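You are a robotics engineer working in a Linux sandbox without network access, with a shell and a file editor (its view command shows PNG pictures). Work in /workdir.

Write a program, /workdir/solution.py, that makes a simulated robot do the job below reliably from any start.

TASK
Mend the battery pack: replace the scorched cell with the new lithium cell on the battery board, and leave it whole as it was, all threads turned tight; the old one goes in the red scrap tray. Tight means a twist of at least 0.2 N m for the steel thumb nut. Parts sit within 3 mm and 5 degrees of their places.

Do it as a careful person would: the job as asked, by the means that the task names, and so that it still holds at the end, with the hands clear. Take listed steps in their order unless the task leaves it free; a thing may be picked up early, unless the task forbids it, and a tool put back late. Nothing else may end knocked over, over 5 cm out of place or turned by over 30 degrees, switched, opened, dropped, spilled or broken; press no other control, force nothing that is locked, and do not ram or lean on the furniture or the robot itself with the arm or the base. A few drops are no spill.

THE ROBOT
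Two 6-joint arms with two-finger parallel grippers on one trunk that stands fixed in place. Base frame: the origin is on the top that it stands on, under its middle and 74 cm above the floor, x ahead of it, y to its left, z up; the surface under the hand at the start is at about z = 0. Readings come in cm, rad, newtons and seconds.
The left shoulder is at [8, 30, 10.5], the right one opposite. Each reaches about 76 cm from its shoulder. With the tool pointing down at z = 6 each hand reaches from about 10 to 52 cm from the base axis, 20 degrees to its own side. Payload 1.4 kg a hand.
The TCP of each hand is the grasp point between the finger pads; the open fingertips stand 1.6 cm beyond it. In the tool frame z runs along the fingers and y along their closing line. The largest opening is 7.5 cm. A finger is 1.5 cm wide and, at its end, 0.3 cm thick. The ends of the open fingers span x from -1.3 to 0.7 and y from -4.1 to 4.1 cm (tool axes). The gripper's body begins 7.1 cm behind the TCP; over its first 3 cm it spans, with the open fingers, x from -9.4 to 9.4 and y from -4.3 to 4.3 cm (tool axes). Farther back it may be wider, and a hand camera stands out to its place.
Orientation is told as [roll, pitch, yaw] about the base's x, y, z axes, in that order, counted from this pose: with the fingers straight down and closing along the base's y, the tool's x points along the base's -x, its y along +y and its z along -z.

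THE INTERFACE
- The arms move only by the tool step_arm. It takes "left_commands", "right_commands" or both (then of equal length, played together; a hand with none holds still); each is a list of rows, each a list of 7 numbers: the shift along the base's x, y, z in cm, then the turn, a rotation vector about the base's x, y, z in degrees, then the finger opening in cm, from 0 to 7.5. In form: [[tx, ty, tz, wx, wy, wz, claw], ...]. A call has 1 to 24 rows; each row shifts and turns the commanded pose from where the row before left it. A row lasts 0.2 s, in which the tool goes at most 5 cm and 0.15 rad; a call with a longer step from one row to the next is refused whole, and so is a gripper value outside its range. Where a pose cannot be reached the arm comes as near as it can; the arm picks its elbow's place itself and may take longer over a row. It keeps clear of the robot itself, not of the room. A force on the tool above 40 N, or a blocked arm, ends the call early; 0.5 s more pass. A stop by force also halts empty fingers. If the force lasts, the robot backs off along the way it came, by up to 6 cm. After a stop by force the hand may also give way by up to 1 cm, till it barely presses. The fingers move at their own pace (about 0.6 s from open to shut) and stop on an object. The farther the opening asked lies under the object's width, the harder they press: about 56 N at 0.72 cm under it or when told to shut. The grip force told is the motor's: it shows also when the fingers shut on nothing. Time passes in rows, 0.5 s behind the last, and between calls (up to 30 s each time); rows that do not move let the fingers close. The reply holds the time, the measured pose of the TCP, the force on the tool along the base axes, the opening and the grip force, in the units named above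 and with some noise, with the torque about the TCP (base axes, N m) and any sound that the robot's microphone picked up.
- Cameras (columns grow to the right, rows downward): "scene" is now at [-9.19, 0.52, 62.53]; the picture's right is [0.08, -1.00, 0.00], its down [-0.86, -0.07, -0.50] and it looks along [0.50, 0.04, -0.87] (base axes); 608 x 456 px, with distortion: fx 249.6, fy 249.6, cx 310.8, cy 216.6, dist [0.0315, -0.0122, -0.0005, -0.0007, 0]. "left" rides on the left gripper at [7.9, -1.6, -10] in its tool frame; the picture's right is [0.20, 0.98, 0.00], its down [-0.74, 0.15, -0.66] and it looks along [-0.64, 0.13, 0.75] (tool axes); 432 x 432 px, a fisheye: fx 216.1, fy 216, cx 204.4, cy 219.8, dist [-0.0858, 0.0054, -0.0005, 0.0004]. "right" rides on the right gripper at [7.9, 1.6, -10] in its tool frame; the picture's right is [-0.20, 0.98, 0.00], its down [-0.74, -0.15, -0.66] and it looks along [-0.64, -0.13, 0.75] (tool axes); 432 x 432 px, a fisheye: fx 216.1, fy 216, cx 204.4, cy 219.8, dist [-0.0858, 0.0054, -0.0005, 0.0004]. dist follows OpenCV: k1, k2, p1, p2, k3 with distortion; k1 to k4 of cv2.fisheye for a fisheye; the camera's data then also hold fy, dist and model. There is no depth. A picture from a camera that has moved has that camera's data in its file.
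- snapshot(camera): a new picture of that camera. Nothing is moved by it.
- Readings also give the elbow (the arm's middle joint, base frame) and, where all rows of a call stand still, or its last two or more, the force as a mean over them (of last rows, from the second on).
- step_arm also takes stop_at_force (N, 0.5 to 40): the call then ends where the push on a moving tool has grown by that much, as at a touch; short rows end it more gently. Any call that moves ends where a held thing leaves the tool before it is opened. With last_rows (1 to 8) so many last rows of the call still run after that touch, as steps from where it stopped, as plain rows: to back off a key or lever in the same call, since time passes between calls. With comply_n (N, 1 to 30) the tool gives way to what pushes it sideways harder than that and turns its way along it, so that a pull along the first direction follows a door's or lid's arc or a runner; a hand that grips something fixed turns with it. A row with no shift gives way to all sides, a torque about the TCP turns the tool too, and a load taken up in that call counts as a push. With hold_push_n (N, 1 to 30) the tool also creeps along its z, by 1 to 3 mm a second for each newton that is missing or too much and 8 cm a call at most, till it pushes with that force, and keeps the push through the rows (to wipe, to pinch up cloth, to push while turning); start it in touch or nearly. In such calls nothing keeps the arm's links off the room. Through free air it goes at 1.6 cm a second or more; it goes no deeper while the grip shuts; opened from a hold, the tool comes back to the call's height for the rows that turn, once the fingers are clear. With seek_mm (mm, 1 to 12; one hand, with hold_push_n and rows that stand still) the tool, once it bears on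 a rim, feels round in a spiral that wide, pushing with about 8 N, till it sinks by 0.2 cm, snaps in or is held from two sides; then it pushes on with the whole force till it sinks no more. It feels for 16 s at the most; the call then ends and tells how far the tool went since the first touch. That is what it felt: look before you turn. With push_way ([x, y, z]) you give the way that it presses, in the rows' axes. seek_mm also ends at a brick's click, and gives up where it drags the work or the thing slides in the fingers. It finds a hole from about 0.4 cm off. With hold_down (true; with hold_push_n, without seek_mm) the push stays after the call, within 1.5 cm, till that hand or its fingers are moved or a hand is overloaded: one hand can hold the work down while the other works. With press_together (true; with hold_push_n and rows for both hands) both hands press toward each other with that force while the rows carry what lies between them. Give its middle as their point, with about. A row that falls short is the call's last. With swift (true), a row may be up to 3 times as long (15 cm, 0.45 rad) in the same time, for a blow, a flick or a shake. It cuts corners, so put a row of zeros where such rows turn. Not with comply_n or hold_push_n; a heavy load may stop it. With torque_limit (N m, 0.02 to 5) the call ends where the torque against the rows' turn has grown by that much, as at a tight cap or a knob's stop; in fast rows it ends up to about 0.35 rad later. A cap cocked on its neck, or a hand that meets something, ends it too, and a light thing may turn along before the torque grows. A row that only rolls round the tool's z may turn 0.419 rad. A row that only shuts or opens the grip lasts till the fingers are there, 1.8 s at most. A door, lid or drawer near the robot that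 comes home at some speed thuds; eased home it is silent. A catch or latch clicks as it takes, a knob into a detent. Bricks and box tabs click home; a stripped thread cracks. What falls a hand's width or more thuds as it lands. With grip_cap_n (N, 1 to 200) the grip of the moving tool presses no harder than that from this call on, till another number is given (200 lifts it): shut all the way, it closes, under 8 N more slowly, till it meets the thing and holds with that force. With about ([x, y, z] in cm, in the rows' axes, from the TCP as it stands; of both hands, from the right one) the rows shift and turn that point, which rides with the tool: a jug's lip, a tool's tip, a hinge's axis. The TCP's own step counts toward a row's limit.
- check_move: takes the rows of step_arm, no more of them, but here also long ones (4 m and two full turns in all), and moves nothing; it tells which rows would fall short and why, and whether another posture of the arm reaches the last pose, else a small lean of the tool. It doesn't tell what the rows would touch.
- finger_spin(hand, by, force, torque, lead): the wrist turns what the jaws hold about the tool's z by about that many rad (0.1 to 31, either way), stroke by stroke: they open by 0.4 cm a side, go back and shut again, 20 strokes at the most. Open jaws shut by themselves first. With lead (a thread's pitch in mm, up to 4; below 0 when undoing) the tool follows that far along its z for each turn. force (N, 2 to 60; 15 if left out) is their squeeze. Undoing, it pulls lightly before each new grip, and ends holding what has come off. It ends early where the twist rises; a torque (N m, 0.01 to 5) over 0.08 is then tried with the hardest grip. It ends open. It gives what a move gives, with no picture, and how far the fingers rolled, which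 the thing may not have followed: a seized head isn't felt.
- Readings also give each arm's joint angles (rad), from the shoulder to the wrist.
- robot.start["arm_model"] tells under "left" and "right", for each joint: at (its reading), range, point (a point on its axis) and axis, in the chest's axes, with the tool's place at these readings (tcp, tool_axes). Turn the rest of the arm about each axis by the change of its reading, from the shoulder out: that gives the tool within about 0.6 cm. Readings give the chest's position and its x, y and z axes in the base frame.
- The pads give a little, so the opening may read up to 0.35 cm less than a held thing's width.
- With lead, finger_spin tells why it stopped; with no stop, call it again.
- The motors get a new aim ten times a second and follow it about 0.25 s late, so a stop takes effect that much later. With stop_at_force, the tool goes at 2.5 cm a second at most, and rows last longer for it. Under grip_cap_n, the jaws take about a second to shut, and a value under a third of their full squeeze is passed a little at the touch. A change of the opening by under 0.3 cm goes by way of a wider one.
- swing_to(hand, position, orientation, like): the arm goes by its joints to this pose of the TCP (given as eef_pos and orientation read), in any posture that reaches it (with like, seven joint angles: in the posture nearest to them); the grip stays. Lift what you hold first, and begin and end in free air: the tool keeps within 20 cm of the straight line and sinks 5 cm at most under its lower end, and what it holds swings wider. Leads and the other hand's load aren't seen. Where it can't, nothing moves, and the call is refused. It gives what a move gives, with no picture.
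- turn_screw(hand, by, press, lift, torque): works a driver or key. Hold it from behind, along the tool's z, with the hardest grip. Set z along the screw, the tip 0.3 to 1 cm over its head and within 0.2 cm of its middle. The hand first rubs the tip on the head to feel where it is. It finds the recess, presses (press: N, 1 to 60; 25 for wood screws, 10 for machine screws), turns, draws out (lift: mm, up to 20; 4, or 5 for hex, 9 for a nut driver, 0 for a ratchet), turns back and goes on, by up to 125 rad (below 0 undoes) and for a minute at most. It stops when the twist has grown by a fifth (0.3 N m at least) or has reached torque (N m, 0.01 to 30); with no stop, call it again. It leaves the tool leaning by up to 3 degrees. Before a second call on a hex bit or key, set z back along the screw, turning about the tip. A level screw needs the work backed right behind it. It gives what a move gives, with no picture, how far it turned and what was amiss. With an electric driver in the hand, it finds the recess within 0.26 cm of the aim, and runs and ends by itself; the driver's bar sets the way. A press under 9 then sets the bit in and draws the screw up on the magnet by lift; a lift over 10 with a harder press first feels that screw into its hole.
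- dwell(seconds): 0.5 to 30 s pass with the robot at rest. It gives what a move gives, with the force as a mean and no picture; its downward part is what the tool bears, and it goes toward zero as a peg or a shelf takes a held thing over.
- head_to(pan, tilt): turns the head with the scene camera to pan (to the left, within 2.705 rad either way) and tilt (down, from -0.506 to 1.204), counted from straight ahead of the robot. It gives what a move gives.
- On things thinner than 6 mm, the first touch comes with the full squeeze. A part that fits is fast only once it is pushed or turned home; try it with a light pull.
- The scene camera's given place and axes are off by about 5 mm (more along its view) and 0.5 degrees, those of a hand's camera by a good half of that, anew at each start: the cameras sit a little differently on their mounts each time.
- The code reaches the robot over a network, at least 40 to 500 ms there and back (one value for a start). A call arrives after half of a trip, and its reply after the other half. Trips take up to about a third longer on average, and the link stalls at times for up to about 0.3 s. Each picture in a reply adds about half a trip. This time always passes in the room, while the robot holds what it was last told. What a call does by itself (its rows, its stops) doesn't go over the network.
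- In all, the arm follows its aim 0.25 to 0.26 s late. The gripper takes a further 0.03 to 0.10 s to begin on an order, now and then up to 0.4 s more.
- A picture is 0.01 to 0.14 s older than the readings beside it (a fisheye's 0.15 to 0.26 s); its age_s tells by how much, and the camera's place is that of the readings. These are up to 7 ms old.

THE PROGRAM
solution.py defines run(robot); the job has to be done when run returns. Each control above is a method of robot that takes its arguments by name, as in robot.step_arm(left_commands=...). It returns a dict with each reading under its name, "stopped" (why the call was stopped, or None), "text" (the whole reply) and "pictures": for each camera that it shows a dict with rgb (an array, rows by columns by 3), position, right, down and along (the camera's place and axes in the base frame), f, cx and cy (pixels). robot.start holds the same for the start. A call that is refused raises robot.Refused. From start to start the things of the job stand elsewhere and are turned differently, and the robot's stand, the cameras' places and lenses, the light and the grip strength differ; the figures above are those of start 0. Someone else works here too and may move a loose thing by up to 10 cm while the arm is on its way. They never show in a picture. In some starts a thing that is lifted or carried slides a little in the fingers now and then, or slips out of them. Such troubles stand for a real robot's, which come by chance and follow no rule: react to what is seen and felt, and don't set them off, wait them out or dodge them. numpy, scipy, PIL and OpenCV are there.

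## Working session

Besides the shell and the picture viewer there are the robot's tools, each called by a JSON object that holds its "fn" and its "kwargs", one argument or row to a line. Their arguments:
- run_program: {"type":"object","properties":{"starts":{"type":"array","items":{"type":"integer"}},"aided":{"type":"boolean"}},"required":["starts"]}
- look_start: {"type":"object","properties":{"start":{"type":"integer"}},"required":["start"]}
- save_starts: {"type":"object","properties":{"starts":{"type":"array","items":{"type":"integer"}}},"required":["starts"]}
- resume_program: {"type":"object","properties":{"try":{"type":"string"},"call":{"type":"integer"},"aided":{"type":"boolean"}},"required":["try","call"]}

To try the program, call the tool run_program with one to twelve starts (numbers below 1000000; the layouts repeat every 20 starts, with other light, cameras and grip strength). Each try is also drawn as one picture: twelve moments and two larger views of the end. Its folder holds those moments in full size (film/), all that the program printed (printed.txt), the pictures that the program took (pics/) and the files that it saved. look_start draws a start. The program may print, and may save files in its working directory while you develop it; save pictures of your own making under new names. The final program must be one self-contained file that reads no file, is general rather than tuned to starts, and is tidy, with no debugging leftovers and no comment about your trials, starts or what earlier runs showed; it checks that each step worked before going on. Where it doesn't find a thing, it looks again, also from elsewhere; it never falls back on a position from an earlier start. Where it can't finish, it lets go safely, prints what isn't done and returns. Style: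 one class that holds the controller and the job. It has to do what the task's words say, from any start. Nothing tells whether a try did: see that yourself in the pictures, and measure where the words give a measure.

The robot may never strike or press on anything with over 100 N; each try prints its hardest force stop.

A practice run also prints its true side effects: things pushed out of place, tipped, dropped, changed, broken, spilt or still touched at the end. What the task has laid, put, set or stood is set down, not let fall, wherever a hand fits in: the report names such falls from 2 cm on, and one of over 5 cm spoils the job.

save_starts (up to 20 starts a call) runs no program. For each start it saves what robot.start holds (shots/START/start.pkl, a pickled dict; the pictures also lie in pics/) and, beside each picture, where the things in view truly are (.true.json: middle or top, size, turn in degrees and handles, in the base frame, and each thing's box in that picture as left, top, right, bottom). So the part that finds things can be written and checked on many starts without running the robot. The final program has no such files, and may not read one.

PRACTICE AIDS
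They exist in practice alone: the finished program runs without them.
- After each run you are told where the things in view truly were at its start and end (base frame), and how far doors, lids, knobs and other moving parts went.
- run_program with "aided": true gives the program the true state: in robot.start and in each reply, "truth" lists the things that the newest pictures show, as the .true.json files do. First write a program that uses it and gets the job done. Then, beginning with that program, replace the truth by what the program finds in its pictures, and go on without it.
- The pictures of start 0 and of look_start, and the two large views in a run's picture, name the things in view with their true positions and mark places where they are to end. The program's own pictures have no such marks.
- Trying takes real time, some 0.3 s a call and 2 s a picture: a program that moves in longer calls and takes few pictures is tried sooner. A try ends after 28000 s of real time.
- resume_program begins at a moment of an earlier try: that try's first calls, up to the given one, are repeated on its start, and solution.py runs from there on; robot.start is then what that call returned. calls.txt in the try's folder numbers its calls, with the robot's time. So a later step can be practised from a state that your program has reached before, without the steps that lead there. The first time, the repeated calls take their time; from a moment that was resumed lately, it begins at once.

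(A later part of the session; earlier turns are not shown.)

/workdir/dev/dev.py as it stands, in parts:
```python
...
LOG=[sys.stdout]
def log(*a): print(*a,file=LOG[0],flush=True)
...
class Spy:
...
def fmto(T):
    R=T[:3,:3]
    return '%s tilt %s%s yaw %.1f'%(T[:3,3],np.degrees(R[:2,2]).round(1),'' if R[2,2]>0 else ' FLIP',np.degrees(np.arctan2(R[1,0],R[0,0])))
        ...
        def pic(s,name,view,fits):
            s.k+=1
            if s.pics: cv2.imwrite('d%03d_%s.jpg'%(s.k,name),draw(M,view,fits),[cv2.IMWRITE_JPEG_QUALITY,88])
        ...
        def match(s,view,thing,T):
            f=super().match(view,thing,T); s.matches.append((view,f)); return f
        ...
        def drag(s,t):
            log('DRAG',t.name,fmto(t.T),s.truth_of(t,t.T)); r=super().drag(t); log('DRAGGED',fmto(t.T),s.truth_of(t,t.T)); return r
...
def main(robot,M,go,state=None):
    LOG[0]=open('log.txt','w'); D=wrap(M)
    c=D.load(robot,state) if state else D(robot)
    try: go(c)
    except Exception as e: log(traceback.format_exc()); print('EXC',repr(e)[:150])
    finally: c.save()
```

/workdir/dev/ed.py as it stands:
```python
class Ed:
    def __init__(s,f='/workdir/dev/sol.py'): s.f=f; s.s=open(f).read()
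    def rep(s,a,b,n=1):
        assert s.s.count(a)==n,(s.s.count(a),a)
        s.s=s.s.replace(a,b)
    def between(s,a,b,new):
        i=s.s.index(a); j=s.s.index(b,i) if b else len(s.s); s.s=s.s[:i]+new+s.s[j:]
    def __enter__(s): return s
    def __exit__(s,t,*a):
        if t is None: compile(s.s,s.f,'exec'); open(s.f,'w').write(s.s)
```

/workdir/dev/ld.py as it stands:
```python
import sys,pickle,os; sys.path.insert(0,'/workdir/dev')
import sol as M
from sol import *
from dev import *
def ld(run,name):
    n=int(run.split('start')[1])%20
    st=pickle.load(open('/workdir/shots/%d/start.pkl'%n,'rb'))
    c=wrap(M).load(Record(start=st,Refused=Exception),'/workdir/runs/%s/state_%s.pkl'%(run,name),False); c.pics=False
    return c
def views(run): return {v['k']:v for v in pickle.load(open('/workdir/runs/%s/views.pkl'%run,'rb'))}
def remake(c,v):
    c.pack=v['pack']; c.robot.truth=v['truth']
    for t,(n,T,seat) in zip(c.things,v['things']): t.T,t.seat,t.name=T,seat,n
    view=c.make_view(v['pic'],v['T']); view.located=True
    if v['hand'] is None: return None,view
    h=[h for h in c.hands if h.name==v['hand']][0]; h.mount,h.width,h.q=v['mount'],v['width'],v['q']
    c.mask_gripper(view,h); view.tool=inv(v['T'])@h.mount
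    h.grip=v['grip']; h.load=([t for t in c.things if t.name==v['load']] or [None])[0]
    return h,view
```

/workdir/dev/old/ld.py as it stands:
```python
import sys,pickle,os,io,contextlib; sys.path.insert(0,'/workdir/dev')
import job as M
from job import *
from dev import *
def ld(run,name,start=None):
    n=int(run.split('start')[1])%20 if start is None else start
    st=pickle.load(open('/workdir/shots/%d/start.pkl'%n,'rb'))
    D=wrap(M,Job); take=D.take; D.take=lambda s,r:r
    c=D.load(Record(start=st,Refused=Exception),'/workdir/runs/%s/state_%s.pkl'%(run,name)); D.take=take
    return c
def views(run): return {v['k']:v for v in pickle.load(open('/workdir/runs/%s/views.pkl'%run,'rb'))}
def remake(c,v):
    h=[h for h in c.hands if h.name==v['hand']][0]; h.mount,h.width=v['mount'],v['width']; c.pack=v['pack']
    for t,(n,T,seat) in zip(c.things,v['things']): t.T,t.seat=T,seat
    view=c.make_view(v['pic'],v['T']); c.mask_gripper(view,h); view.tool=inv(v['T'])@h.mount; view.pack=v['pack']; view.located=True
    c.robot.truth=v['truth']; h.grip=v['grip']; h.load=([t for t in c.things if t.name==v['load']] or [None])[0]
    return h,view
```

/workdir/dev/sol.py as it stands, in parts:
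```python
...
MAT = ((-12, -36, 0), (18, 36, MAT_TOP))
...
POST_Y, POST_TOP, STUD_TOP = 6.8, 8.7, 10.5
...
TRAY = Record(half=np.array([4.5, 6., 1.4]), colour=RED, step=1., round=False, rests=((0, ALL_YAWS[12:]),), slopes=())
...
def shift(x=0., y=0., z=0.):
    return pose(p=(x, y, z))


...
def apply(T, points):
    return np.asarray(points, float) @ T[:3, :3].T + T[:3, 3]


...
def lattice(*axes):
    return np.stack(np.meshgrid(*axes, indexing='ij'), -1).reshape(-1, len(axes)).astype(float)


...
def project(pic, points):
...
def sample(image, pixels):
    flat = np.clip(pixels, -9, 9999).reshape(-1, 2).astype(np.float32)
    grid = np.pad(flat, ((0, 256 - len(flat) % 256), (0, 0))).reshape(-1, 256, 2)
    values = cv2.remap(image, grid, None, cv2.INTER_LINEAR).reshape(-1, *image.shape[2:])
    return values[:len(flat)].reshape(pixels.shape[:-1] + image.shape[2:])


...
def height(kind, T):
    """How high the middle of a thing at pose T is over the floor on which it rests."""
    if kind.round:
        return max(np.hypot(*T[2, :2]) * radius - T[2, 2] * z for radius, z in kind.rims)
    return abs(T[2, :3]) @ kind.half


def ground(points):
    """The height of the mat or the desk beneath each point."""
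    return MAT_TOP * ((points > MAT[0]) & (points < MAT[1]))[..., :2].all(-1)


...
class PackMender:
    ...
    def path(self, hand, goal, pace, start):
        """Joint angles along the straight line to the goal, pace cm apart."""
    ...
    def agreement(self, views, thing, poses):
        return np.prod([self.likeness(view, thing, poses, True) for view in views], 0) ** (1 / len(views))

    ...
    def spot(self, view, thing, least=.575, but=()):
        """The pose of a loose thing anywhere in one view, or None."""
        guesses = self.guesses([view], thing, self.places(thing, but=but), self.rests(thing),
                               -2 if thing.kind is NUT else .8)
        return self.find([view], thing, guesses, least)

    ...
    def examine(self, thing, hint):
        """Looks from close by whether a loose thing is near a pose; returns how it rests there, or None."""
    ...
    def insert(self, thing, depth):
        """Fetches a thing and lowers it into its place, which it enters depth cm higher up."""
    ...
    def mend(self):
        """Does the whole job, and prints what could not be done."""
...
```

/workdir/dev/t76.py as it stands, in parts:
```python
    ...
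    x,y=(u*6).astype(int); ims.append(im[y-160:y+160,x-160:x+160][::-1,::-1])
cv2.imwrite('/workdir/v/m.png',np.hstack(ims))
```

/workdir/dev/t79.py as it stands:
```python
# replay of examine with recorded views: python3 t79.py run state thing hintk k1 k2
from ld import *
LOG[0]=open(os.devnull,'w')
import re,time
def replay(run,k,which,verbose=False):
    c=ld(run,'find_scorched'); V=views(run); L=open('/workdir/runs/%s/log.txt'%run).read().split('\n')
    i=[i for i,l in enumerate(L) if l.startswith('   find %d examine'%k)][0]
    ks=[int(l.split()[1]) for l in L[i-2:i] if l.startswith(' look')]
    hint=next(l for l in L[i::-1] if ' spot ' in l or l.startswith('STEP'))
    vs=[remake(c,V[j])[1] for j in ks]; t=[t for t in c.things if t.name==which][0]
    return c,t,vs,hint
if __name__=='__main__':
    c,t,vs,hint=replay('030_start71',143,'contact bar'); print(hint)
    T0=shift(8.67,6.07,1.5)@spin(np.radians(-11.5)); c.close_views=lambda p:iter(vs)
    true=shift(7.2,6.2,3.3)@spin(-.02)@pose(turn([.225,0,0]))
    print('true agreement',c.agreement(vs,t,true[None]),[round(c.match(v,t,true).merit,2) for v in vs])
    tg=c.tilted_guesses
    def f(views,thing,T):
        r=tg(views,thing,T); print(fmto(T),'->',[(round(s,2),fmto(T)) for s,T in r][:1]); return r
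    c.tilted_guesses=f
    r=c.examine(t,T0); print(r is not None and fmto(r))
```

```bash
cd /workdir; grep -n "find.*nut\|TROUBLE\|DROP\|SOUGHT" runs/030_start67/log.txt | tail -60 | cut -c1-230
```

```text
58:   find 28 still_there right nut True [(51, 1.06), (50, 1.04)] [ -7.55 -13.6    1.7 ] tilt [ 0. -0.] yaw -28.1 ERR [-0.05  0.1  -0.  ] true yaw -46.0 tilt 0
110:   find 51 still_there left nut True [(50, 1.23), (50, 1.23)] [-7.71 13.72  1.7 ] tilt [0. 0.] yaw -144.3 ERR [-0.11  0.12  0.  ] true yaw -67.0 tilt 0
172:DROPPING scorched cell at [-0.35  9.57 18.27]
173:DROP at row 7 of 19
174:TROUBLE scrap RuntimeError('the scorched cell slipped out of the fingers') # 342 t 668.4
186:SOUGHT scorched cell [-5.42 15.33  1.9 ] tilt [-35.1  45.3] yaw 179.6 ERR [-0.02  0.13  0.  ] true yaw -52.0 tilt 90 in 35
216:DROPPING contact bar at [ 9.86 -2.39  6.25]
217:DROP at row 1 of 12
218:TROUBLE cycle_contactbar RuntimeError('the contact bar slipped out of the fingers') # 405 t 769.3
225:SOUGHT contact bar [ 9.33 -2.3   1.5 ] tilt [ 0. -0.] yaw 0.3 ERR [ 0.03  0.   -0.  ] true yaw 0.0 tilt 0 in 24
245:   find 144 still_there right nut True [(49, 1.3), (49, 1.3)] [ -7.47 -13.59   1.7 ] tilt [ 0. -0.] yaw -28.1 ERR [0.03 0.11 0.  ] true yaw -46.0 tilt 0
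247:   find 146 still_there right nut True [(52, 0.91), (51, 0.9)] [ -7.53 -13.6    1.7 ] tilt [ 0. -0.] yaw -28.1 ERR [-0.03  0.1  -0.  ] true yaw -46.0 tilt 0
252:DROPPING right nut at [ -4.38 -11.12  11.8 ]
253:DROP at row 5 of 12
254:TROUBLE cycle_rightnut RuntimeError('the right nut slipped out of the fingers') # 459 t 869.9
257:   find 152 spot right nut True [(37, 0.5), (38, 0.62), (53, 0.87), (53, 0.82), (50, 0.65), (28, 0.37)] [8.61 5.52 2.7 ] tilt [ 0. -0.] yaw -0.0 ERR [16.21 -6.98  1.  ] true yaw -81.0 tilt 0
260:   find 156 examine right nut False [(15, 0.19), (21, 0.44), (27, 0.51), (27, 0.59), (24, 0.3), (31, 0.46)]
261:   find 157 spot right nut True [(37, 0.5), (38, 0.62), (53, 0.82), (50, 0.65), (28, 0.37), (49, 0.64)] [ 8.72 -8.1   2.7 ] tilt [ 0. -0.] yaw -0.0 ERR [11.92  2.2   0.7 ] true yaw -29.0 tilt 34
263:   find 159 examine right nut True [(22, 0.58), (32, 0.73), (32, 0.38), (33, 0.38), (26, 0.42), (40, 0.66)] [ 9.05 -8.67  2.7 ] tilt [0. 0.] yaw 0.0 ERR [12.25  1.63  0.7 ] true yaw -29.0 tilt 34
264:SOUGHT right nut [ 9.05 -8.67  2.7 ] tilt [0. 0.] yaw 0.0 ERR [12.25  1.63  0.7 ] true yaw -29.0 tilt 34 in 20
267:   find 161 still_there right nut True [(33, 0.7), (34, 0.69)] [ 9.21 -8.61  2.7 ] tilt [-0. -0.] yaw 0.1 ERR [12.41  1.69  0.7 ] true yaw -29.0 tilt 34
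269:   find 163 still_there right nut True [(27, 0.65)] [ 8.85 -8.71  2.7 ] tilt [-0. -0.] yaw 0.1 ERR [12.05  1.59  0.7 ] true yaw -29.0 tilt 34
272:TROUBLE cycle_rightnut RuntimeError('the right nut slipped out of the fingers') # 490 t 917.7
275:   find 167 spot right nut True [(36, 0.46), (37, 0.64), (54, 0.88), (50, 0.66), (50, 0.82), (50, 0.65)] [8.62 5.52 2.7 ] tilt [-0. -0.] yaw -0.0 ERR [16.22 -6.98  1.  ] true yaw -81.0 tilt 0
278:   find 171 examine right nut False [(13, 0.25), (20, 0.35), (21, 0.3), (34, 0.46)]
279:   find 172 spot right nut True [(36, 0.46), (37, 0.64), (50, 0.66), (50, 0.82), (50, 0.65), (29, 0.37)] [ 8.72 -8.1   2.7 ] tilt [-0. -0.] yaw -0.0 ERR [11.92  2.2   0.7 ] true yaw -29.0 tilt 34
281:   find 174 examine right nut True [(21, 0.61), (33, 0.77), (30, 0.46), (39, 0.72), (36, 0.37), (33, 0.32)] [ 9.04 -8.68  2.7 ] tilt [-0.  0.] yaw 0.1 ERR [12.24  1.62  0.7 ] true yaw -29.0 tilt 34
282:SOUGHT right nut [ 9.04 -8.68  2.7 ] tilt [-0.  0.] yaw 0.1 ERR [12.24  1.62  0.7 ] true yaw -29.0 tilt 34 in 20
285:   find 176 still_there right nut True [(35, 0.68), (33, 0.68)] [ 9.26 -8.61  2.7 ] tilt [-0.  0.] yaw 0.0 ERR [12.46  1.69  0.7 ] true yaw -29.0 tilt 34
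287:   find 178 still_there right nut True [(24, 0.63)] [ 8.85 -8.76  2.7 ] tilt [-0. -0.] yaw 0.1 ERR [12.05  1.54  0.7 ] true yaw -29.0 tilt 34
290:TROUBLE cycle_rightnut RuntimeError('the right nut slipped out of the fingers') # 517 t 959.6
293:   find 182 spot right nut True [(37, 0.5), (35, 0.64), (53, 0.88), (49, 0.66), (51, 0.83), (26, 0.36)] [8.61 5.52 2.7 ] tilt [-0.  0.] yaw -0.0 ERR [16.21 -6.98  1.  ] true yaw -81.0 tilt 0
296:   find 186 examine right nut False [(15, 0.26), (15, 0.3), (25, 0.51), (30, 0.62), (22, 0.28), (15, 0.11)]
297:   find 187 spot right nut True [(37, 0.5), (35, 0.64), (49, 0.66), (51, 0.83), (26, 0.36), (47, 0.63)] [ 8.72 -8.1   2.7 ] tilt [-0.  0.] yaw -0.0 ERR [11.92  2.2   0.7 ] true yaw -29.0 tilt 34
299:   find 189 examine right nut True [(30, 0.66), (28, 0.74), (31, 0.35), (32, 0.41), (42, 0.75), (38, 0.61)] [ 9.04 -8.67  2.7 ] tilt [-0.  0.] yaw 0.0 ERR [12.24  1.63  0.7 ] true yaw -29.0 tilt 34
300:SOUGHT right nut [ 9.04 -8.67  2.7 ] tilt [-0.  0.] yaw 0.0 ERR [12.24  1.63  0.7 ] true yaw -29.0 tilt 34 in 20
303:   find 191 still_there right nut True [(32, 0.7), (31, 0.7)] [ 9.22 -8.63  2.7 ] tilt [ 0. -0.] yaw 0.0 ERR [12.42  1.67  0.7 ] true yaw -29.0 tilt 34
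305:   find 193 still_there right nut True [(21, 0.64)] [ 8.88 -8.71  2.7 ] tilt [0. 0.] yaw 0.0 ERR [12.08  1.59  0.7 ] true yaw -29.0 tilt 34
307:TROUBLE cycle_rightnut RuntimeError('the right nut could not be lifted') # 546 t 1004.6
310:   find 196 spot right nut True [(40, 0.51), (37, 0.63), (51, 0.88), (52, 0.82), (50, 0.65), (26, 0.36)] [8.62 5.53 2.7 ] tilt [ 0. -0.] yaw -0.0 ERR [16.22 -6.97  1.  ] true yaw -81.0 tilt 0
313:   find 200 examine right nut False [(12, 0.23), (25, 0.43), (24, 0.52), (29, 0.54), (20, 0.26), (35, 0.44)]
314:   find 201 spot right nut True [(40, 0.51), (37, 0.63), (52, 0.82), (50, 0.65), (26, 0.36), (48, 0.65)] [ 8.71 -8.1   2.7 ] tilt [ 0. -0.] yaw -0.0 ERR [11.91  2.2   0.7 ] true yaw -29.0 tilt 34
316:   find 203 examine right nut True [(31, 0.63), (31, 0.71), (32, 0.43), (31, 0.52), (31, 0.54), (39, 0.69)] [ 9.04 -8.64  2.7 ] tilt [ 0. -0.] yaw -0.0 ERR [12.24  1.66  0.7 ] true yaw -29.0 tilt 34
317:SOUGHT right nut [ 9.04 -8.64  2.7 ] tilt [ 0. -0.] yaw -0.0 ERR [12.24  1.66  0.7 ] true yaw -29.0 tilt 34 in 20
320:   find 205 still_there right nut True [(32, 0.71), (33, 0.71)] [ 9.24 -8.63  2.7 ] tilt [0. 0.] yaw 0.0 ERR [12.44  1.67  0.7 ] true yaw -29.0 tilt 34
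322:   find 207 still_there right nut True [(20, 0.62)] [ 8.81 -8.76  2.7 ] tilt [-0.  0.] yaw 0.0 ERR [12.01  1.54  0.7 ] true yaw -29.0 tilt 34
325:TROUBLE cycle_rightnut RuntimeError('the right nut slipped out of the fingers') # 570 t 1043.9
328:   find 211 spot right nut True [(35, 0.52), (36, 0.63), (52, 0.88), (49, 0.65), (50, 0.83), (32, 0.38)] [8.61 5.52 2.7 ] tilt [-0.  0.] yaw -0.0 ERR [16.21 -6.98  1.  ] true yaw -81.0 tilt 0
331:   find 215 examine right nut False [(17, 0.17), (18, 0.32), (23, 0.52), (26, 0.58), (25, 0.32), (36, 0.46)]
332:   find 216 spot right nut True [(35, 0.52), (36, 0.63), (49, 0.65), (50, 0.83), (32, 0.38), (47, 0.65)] [ 8.72 -8.1   2.7 ] tilt [-0.  0.] yaw -0.0 ERR [11.92  2.2   0.7 ] true yaw -29.0 tilt 34
334:   find 218 examine right nut True [(26, 0.63), (31, 0.71), (28, 0.42), (32, 0.42), (41, 0.69), (24, 0.43)] [ 9.03 -8.64  2.7 ] tilt [-0. -0.] yaw 0.0 ERR [12.23  1.66  0.7 ] true yaw -29.0 tilt 34
335:SOUGHT right nut [ 9.03 -8.64  2.7 ] tilt [-0. -0.] yaw 0.0 ERR [12.23  1.66  0.7 ] true yaw -29.0 tilt 34 in 20
338:   find 220 still_there right nut True [(31, 0.72), (34, 0.71)] [ 9.23 -8.61  2.7 ] tilt [-0. -0.] yaw 0.0 ERR [12.43  1.69  0.7 ] true yaw -29.0 tilt 34
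340:   find 222 still_there right nut True [(23, 0.61)] [ 8.82 -8.81  2.7 ] tilt [-0. -0.] yaw 0.0 ERR [12.02  1.49  0.7 ] true yaw -29.0 tilt 34
342:TROUBLE cycle_rightnut RuntimeError('the right nut could not be lifted') # 597 t 1085.7
```

```bash
cd /workdir/dev; cat > t80.py <<'P'
from ld import *
LOG[0]=open(os.devnull,'w')
run='030_start67'; c=ld(run,'t3'); V=views(run); nut=c.nuts[0]
true=np.array([-3.2,-10.3,2.])
ims=[]
for k,v in V.items():
    if k<149 or k>180: continue
    h,view=remake(c,v); nut.T=None
    for hh in c.hands: hh.load=None
    px=project(view.pic,apply(view.T,true)); eye=inv(view.T)[:3,3]
    vis=sample(view.free,px[None])[0]>.9
    tried=[];out=[]
    for i in range(3):
        T=c.spot(view,nut,.35,tried)
        if T is None: break
        tried.append(T[:3,3]); out.append(str(T[:3,3].round(1))+'%.1f'%T[2,2])
    print(k,v['hand'],vis,round(norm(eye-true)),out)
    if vis:
        x,y=px.astype(int); im=np.pad(view.pic['rgb'],((40,40),(40,40),(0,0)))[y:y+80,x:x+80,::-1]; im=cv2.resize(im,(240,240),interpolation=cv2.INTER_CUBIC); cv2.putText(im,str(k),(3,14),0,.5,(0,255,255)); ims.append(im)
ims=ims[:10]
while len(ims)%5: ims.append(ims[0]*0)
cv2.imwrite('/workdir/v/m.png',np.vstack([np.hstack(ims[i:i+5]) for i in range(0,len(ims),5)]))
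P
python3 t80.py
```

```text
150 None True 73 ['[ 25.2 -15.    8.7]-1.0', '[24.5 -5.3  8.7]1.0', '[-10.6  32.2   2.3]0.0']
151 None True 73 ['[ 25.2 -15.    8.7]-1.0', '[24.4 -5.3  8.7]1.0', '[-10.6  32.2   2.3]-0.0']
153 left True 29 ['[ 9.  -6.6  2.7]1.0', '[25.5 -4.2  8.7]1.0', '[ 26.2 -12.8   8.7]-1.0']
154 right False 19 ['[1.9 0.8 2.3]-1.0', '[24.  21.8  8.7]1.0', '[25.5 10.6  8.7]1.0']
158 right False 19 ['[ -3.2 -10.7   1.7]1.0', '[25.8 -6.7  8.7]1.0', '[ 26.1 -15.2   8.7]1.0']
160 right True 22 ['[ -3.3 -10.5   1.7]-1.0', '[ 9.  -9.6  3.3]0.0', '[ 3.3 -7.7  2.9]-0.0']
162 right True 14 ['[ -3.3 -10.7   1.7]-1.0', '[ 2.7 -7.   2.3]-1.0', '[8.7 3.7 2.7]1.0']
164 right True 12 ['[ -3.3 -10.6   1.7]1.0', '[8.6 3.2 2.7]1.0', '[ 2.6 -7.9  2.3]1.0']
165 None True 73 ['[ 25.1 -15.    8.7]-1.0', '[24.5 -5.3  8.7]1.0', '[24.9 19.1  8.7]-1.0']
166 None True 73 ['[ 25.1 -15.    8.7]-1.0', '[24.5 -5.3  8.7]1.0', '[-10.6  32.2   2.3]0.0']
168 left True 28 ['[ 9.  -6.6  2.7]1.0', '[25.6 -4.4  8.7]1.0', '[1.2 9.2 2.3]-1.0']
169 right False 19 ['[25.7 -6.   8.7]1.0', '[1.8 1.1 2.3]-1.0', '[24.7  9.9  8.7]1.0']
173 right False 19 ['[ -3.2 -10.7   1.7]1.0', '[-0.1 -3.7  9.4]-1.0', '[ 2.4 -5.2  2.3]1.0']
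175 right True 22 ['[ -3.3 -10.5   1.7]-1.0', '[ 9.1 -9.6  3.3]0.0', '[ 2.6 -8.9  2.9]0.0']
177 right True 13 ['[ -3.4 -10.6   1.7]-1.0', '[8.7 3.5 2.7]1.0', '[ 2.7 -6.9  2.3]-1.0']
179 right True 11 ['[ -3.3 -10.6   1.7]-1.0', '[8.5 3.2 2.7]1.0', '[ 2.6 -7.9  2.3]1.0']
180 None True 73 ['[ 25.2 -15.    8.7]-1.0', '[24.5 -5.3  8.7]1.0', '[25.  19.1  8.7]-1.0']
```

View /workdir/v/m.png

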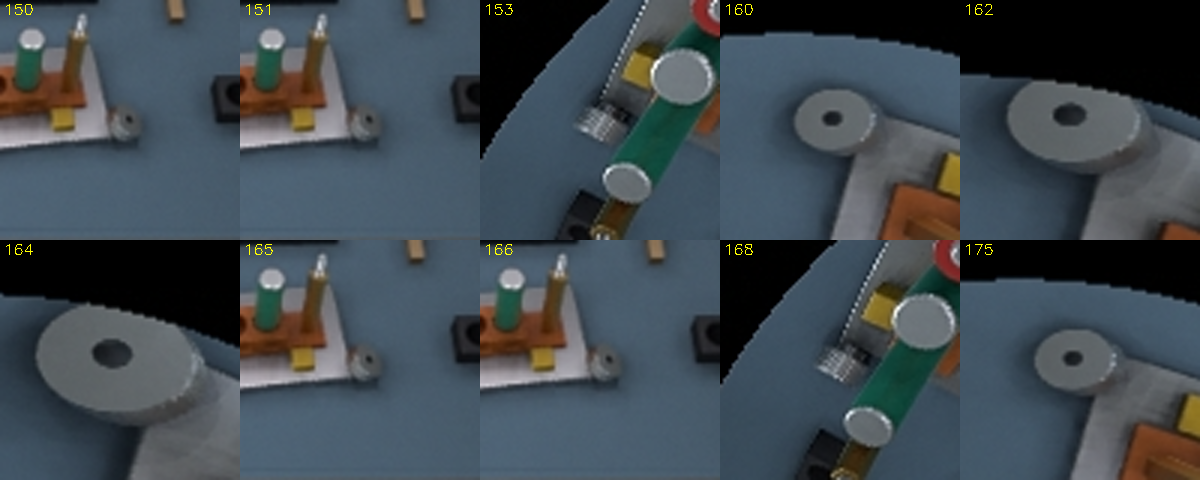

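```bash
cd /workdir/dev; cat > e31.py <<'P'
from ed import Ed
with Ed() as e:
    e.rep("""        places = lattice(*[np.arange(low - 8, high + 8, thing.kind.step) for low, high in np.array(MAT).T[:2]], [0])
""","""        places = lattice(*[np.arange(low, high, thing.kind.step) for low, high in SEARCH], [0])
""")
    e.rep("""POST_Y, POST_TOP,""","""SEARCH = ((-20, 23), (-44, 44))
POST_Y, POST_TOP,""")
    e.rep("""        return [(self.agreement(views, thing, T[None])[0] - .1, T) for T in poses]
""","""        poses = [shift(z=max(0, ground(T[:3, 3]) + height(thing.kind, T) - T[2, 3])) @ T for T in poses]
        return [(self.agreement(views, thing, T[None])[0] - .05, T) for T in poses]
""")
    e.rep("""        if thing.kind.slopes:
            places""","""        if thing.kind is not TRAY:
            places""")
P
python3 e31.py; python3 t79.py | tail -1; cat > t81.py <<'P'
from ld import *
LOG[0]=open(os.devnull,'w')
run='030_start67'; c=ld(run,'t3'); V=views(run); nut=c.nuts[0]
for ks in ((158,160),(160,153),(173,175),(175,168)):
    vs=[remake(c,V[k])[1] for k in ks]; nut.T=None
    for hh in c.hands: hh.load=None
    c.close_views=lambda p:iter(vs)
    tg=type(c).tilted_guesses
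    def f(views,thing,T):
        r=tg(c,views,thing,T); print('  ',fmto(T),'->',[(round(s,2),fmto(T),[round(c.match(v,thing,T).merit,2) for v in views]) for s,T in r][:1]); return r
    c.tilted_guesses=f
    r=c.examine(nut,shift(-3.3,-10.5,1.7)); print(ks,r is not None and fmto(r))
P
python3 t81.py
```

```text
[7.3  6.29 3.26] tilt [ -2.9 -11.9] yaw -2.2
   [ -3.3 -10.5   1.7] tilt [0. 0.] yaw 0.0 -> [(np.float64(0.64), '[ -3.26 -10.56   1.74] tilt [ 0.8 -2.8] yaw 0.2', [np.float32(0.51), np.float32(1.02)])]
   [ -3.2 -10.4   1.7] tilt [0. 0.] FLIP yaw 180.0 -> [(np.float64(0.26), '[ -3.21 -10.42   2.19] tilt [ -5.7 -23.7] FLIP yaw 177.6', [np.float32(0.53), np.float32(0.87)])]
   [ -2.85 -10.75   1.7 ] tilt [0. 0.] yaw 0.0 -> [(np.float64(0.65), '[ -3.26 -10.55   1.76] tilt [ 0.3 -4.5] yaw 0.1', [np.float32(0.51), np.float32(1.04)])]
   [-2.85 -8.3   2.25] tilt [0. 0.] FLIP yaw 180.0 -> [(np.float64(0.24), '[-2.68 -8.28  3.23] tilt [ 2.9 -5.8] FLIP yaw -179.7', [np.float32(0.46), np.float32(0.52)])]
   [-2.5  -8.65  2.25] tilt [0. 0.] yaw 0.0 -> [(np.float64(0.22), '[-2.37 -8.47  3.58] tilt [-6.2 -8.6] yaw -0.8', [np.float32(0.4), np.float32(0.4)])]
(158, 160) [ -3.22 -10.6    1.7 ] tilt [-0. -0.] yaw -7.2
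   [ -3.3 -10.5   1.7] tilt [0. 0.] yaw 0.0 -> [(np.float64(0.43), '[ -3.26 -10.48   1.84] tilt [ 0.4 -9.9] yaw 0.1', [np.float32(1.05), np.float32(0.37)])]
   [ -3.2  -10.75   1.7 ] tilt [0. 0.] FLIP yaw 180.0 -> [(np.float64(0.63), '[ -3.25 -10.47   2.05] tilt [-2.8 16.5] FLIP yaw -178.7', [np.float32(0.82), np.float32(0.76)])]
   [ -3.2 -10.4   1.7] tilt [0. 0.] yaw 0.0 -> [(np.float64(0.42), '[ -3.26 -10.49   1.83] tilt [ 0.8 -9.7] yaw 0.1', [np.float32(1.05), np.float32(0.37)])]
   [-2.5  -8.3   2.25] tilt [0. 0.] yaw 0.0 -> [(np.float64(0.21), '[-2.69 -8.23  2.95] tilt [  4.9 -12.8] yaw 0.8', [np.float32(0.41), np.float32(0.64)])]
   [-2.5  -8.3   2.25] tilt [0. 0.] FLIP yaw 180.0 -> [(np.float64(0.2), '[-2.69 -8.29  3.21] tilt [-12.8   3.5] FLIP yaw 179.8', [np.float32(0.56), np.float32(0.63)])]
(160, 153) [ -3.2  -10.49   2.05] tilt [-0.8 16.8] FLIP yaw 174.3
   [ -3.3 -10.5   1.7] tilt [0. 0.] yaw 0.0 -> [(np.float64(0.57), '[ -3.29 -10.52   1.77] tilt [ 1.3 -5. ] yaw 0.2', [np.float32(0.5), np.float32(1.02)])]
   [ -3.2 -10.4   1.7] tilt [0. 0.] FLIP yaw 180.0 -> [(np.float64(0.26), '[ -3.23 -10.43   2.25] tilt [ -7.  -27.2] FLIP yaw 178.0', [np.float32(0.51), np.float32(0.78)])]
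   [ -2.85 -10.75   1.7 ] tilt [0. 0.] yaw 0.0 -> [(np.float64(0.59), '[ -3.3  -10.55   1.74] tilt [ 2.3 -2. ] yaw 0.2', [np.float32(0.53), np.float32(1.0)])]
   [-2.5  -8.3   2.25] tilt [0. 0.] FLIP yaw 180.0 -> [(np.float64(0.2), '[-2.38 -8.54  4.07] tilt [-11.7  13. ] FLIP yaw -178.0', [np.float32(0.43), np.float32(0.53)])]
   [-2.5  -8.65  2.25] tilt [0. 0.] yaw 0.0 -> [(np.float64(0.17), '[-2.22 -8.51  3.63] tilt [-2.3 -9.3] yaw -0.2', [np.float32(0.4), np.float32(0.35)])]
(173, 175) [ -3.22 -10.61   1.7 ] tilt [0. 0.] yaw -6.5
   [ -3.3 -10.5   1.7] tilt [0. 0.] yaw 0.0 -> [(np.float64(0.41), '[ -3.35 -10.47   1.87] tilt [  6.8 -10.4] yaw 0.7', [np.float32(0.98), np.float32(0.33)])]
   [ -3.2  -10.75   1.7 ] tilt [0. 0.] FLIP yaw 180.0 -> [(np.float64(0.63), '[ -3.27 -10.46   2.06] tilt [-4.4 17. ] FLIP yaw -179.4', [np.float32(0.84), np.float32(0.64)])]
   [ -3.2 -10.4   1.7] tilt [0. 0.] yaw 0.0 -> [(np.float64(0.4), '[ -3.35 -10.46   1.87] tilt [  7.3 -10.6] yaw 0.8', [np.float32(1.0), np.float32(0.39)])]
   [-2.5  -8.3   2.25] tilt [0. 0.] yaw 0.0 -> [(np.float64(0.33), '[-2.83 -8.05  1.84] tilt [ 3.5 -8. ] yaw 0.3', [np.float32(0.4), np.float32(0.45)])]
   [-2.5  -8.3   2.25] tilt [0. 0.] FLIP yaw 180.0 -> [(np.float64(0.36), '[-2.77 -8.09  2.1 ] tilt [-10.3   1.8] FLIP yaw -179.8', [np.float32(0.5), np.float32(0.64)])]
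(175, 168) [ -3.27 -10.51   1.7 ] tilt [ 0. -0.] FLIP yaw 179.8
```

```bash
cd /workdir/dev; python3 - <<'P'
from ed import Ed
with Ed() as e:
    e.rep("""        if thing.kind is not TRAY:
            places""","""        if thing.kind.slopes:
            places""")
P
python3 t79.py | tail -1
cp sol.py sol_031.py
cat > stub_031.py <<'P'
import sys,os; sys.path.insert(0,'/workdir/dev')
import sol_031 as M
from sol_031 import *
from dev import *
R,L,B,S,N,I,SR,SL=['take_off_rightnut','take_off_leftnut','take_off_contactbar','scrap','insert_newcell','insert_contactbar','screw_on_rightnut','screw_on_leftnut']
PLANS=[{B:.15,N:1},{I:.7,S:0},{R:.1,I:.8},{L:.15,SR:.9},{B:.3,SL:.8},{S:.3,N:.7},{},{},{},{I:.6,R:.3},{N:.9,SR:.7},{B:.05,S:.15}]
def run(robot): main(robot,M,go)
def go(c):
    n=int(os.getcwd().split('start')[-1]); c.most=16
    c.drops=dict(PLANS[n%12]); log('PLAN',c.drops)
    if not c.drops:
        off=c.take_off
        def take_off(thing):
            off(thing)
            if thing is not c.nuts[n%2] and not hasattr(thing,'dragged'): thing.dragged=1; c.drag(thing)
        c.take_off=take_off
    c.mend()
P
cp stub_031.py ../solution.py
```

```text
[7.3  6.29 3.26] tilt [ -2.9 -11.9] yaw -2.2
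```

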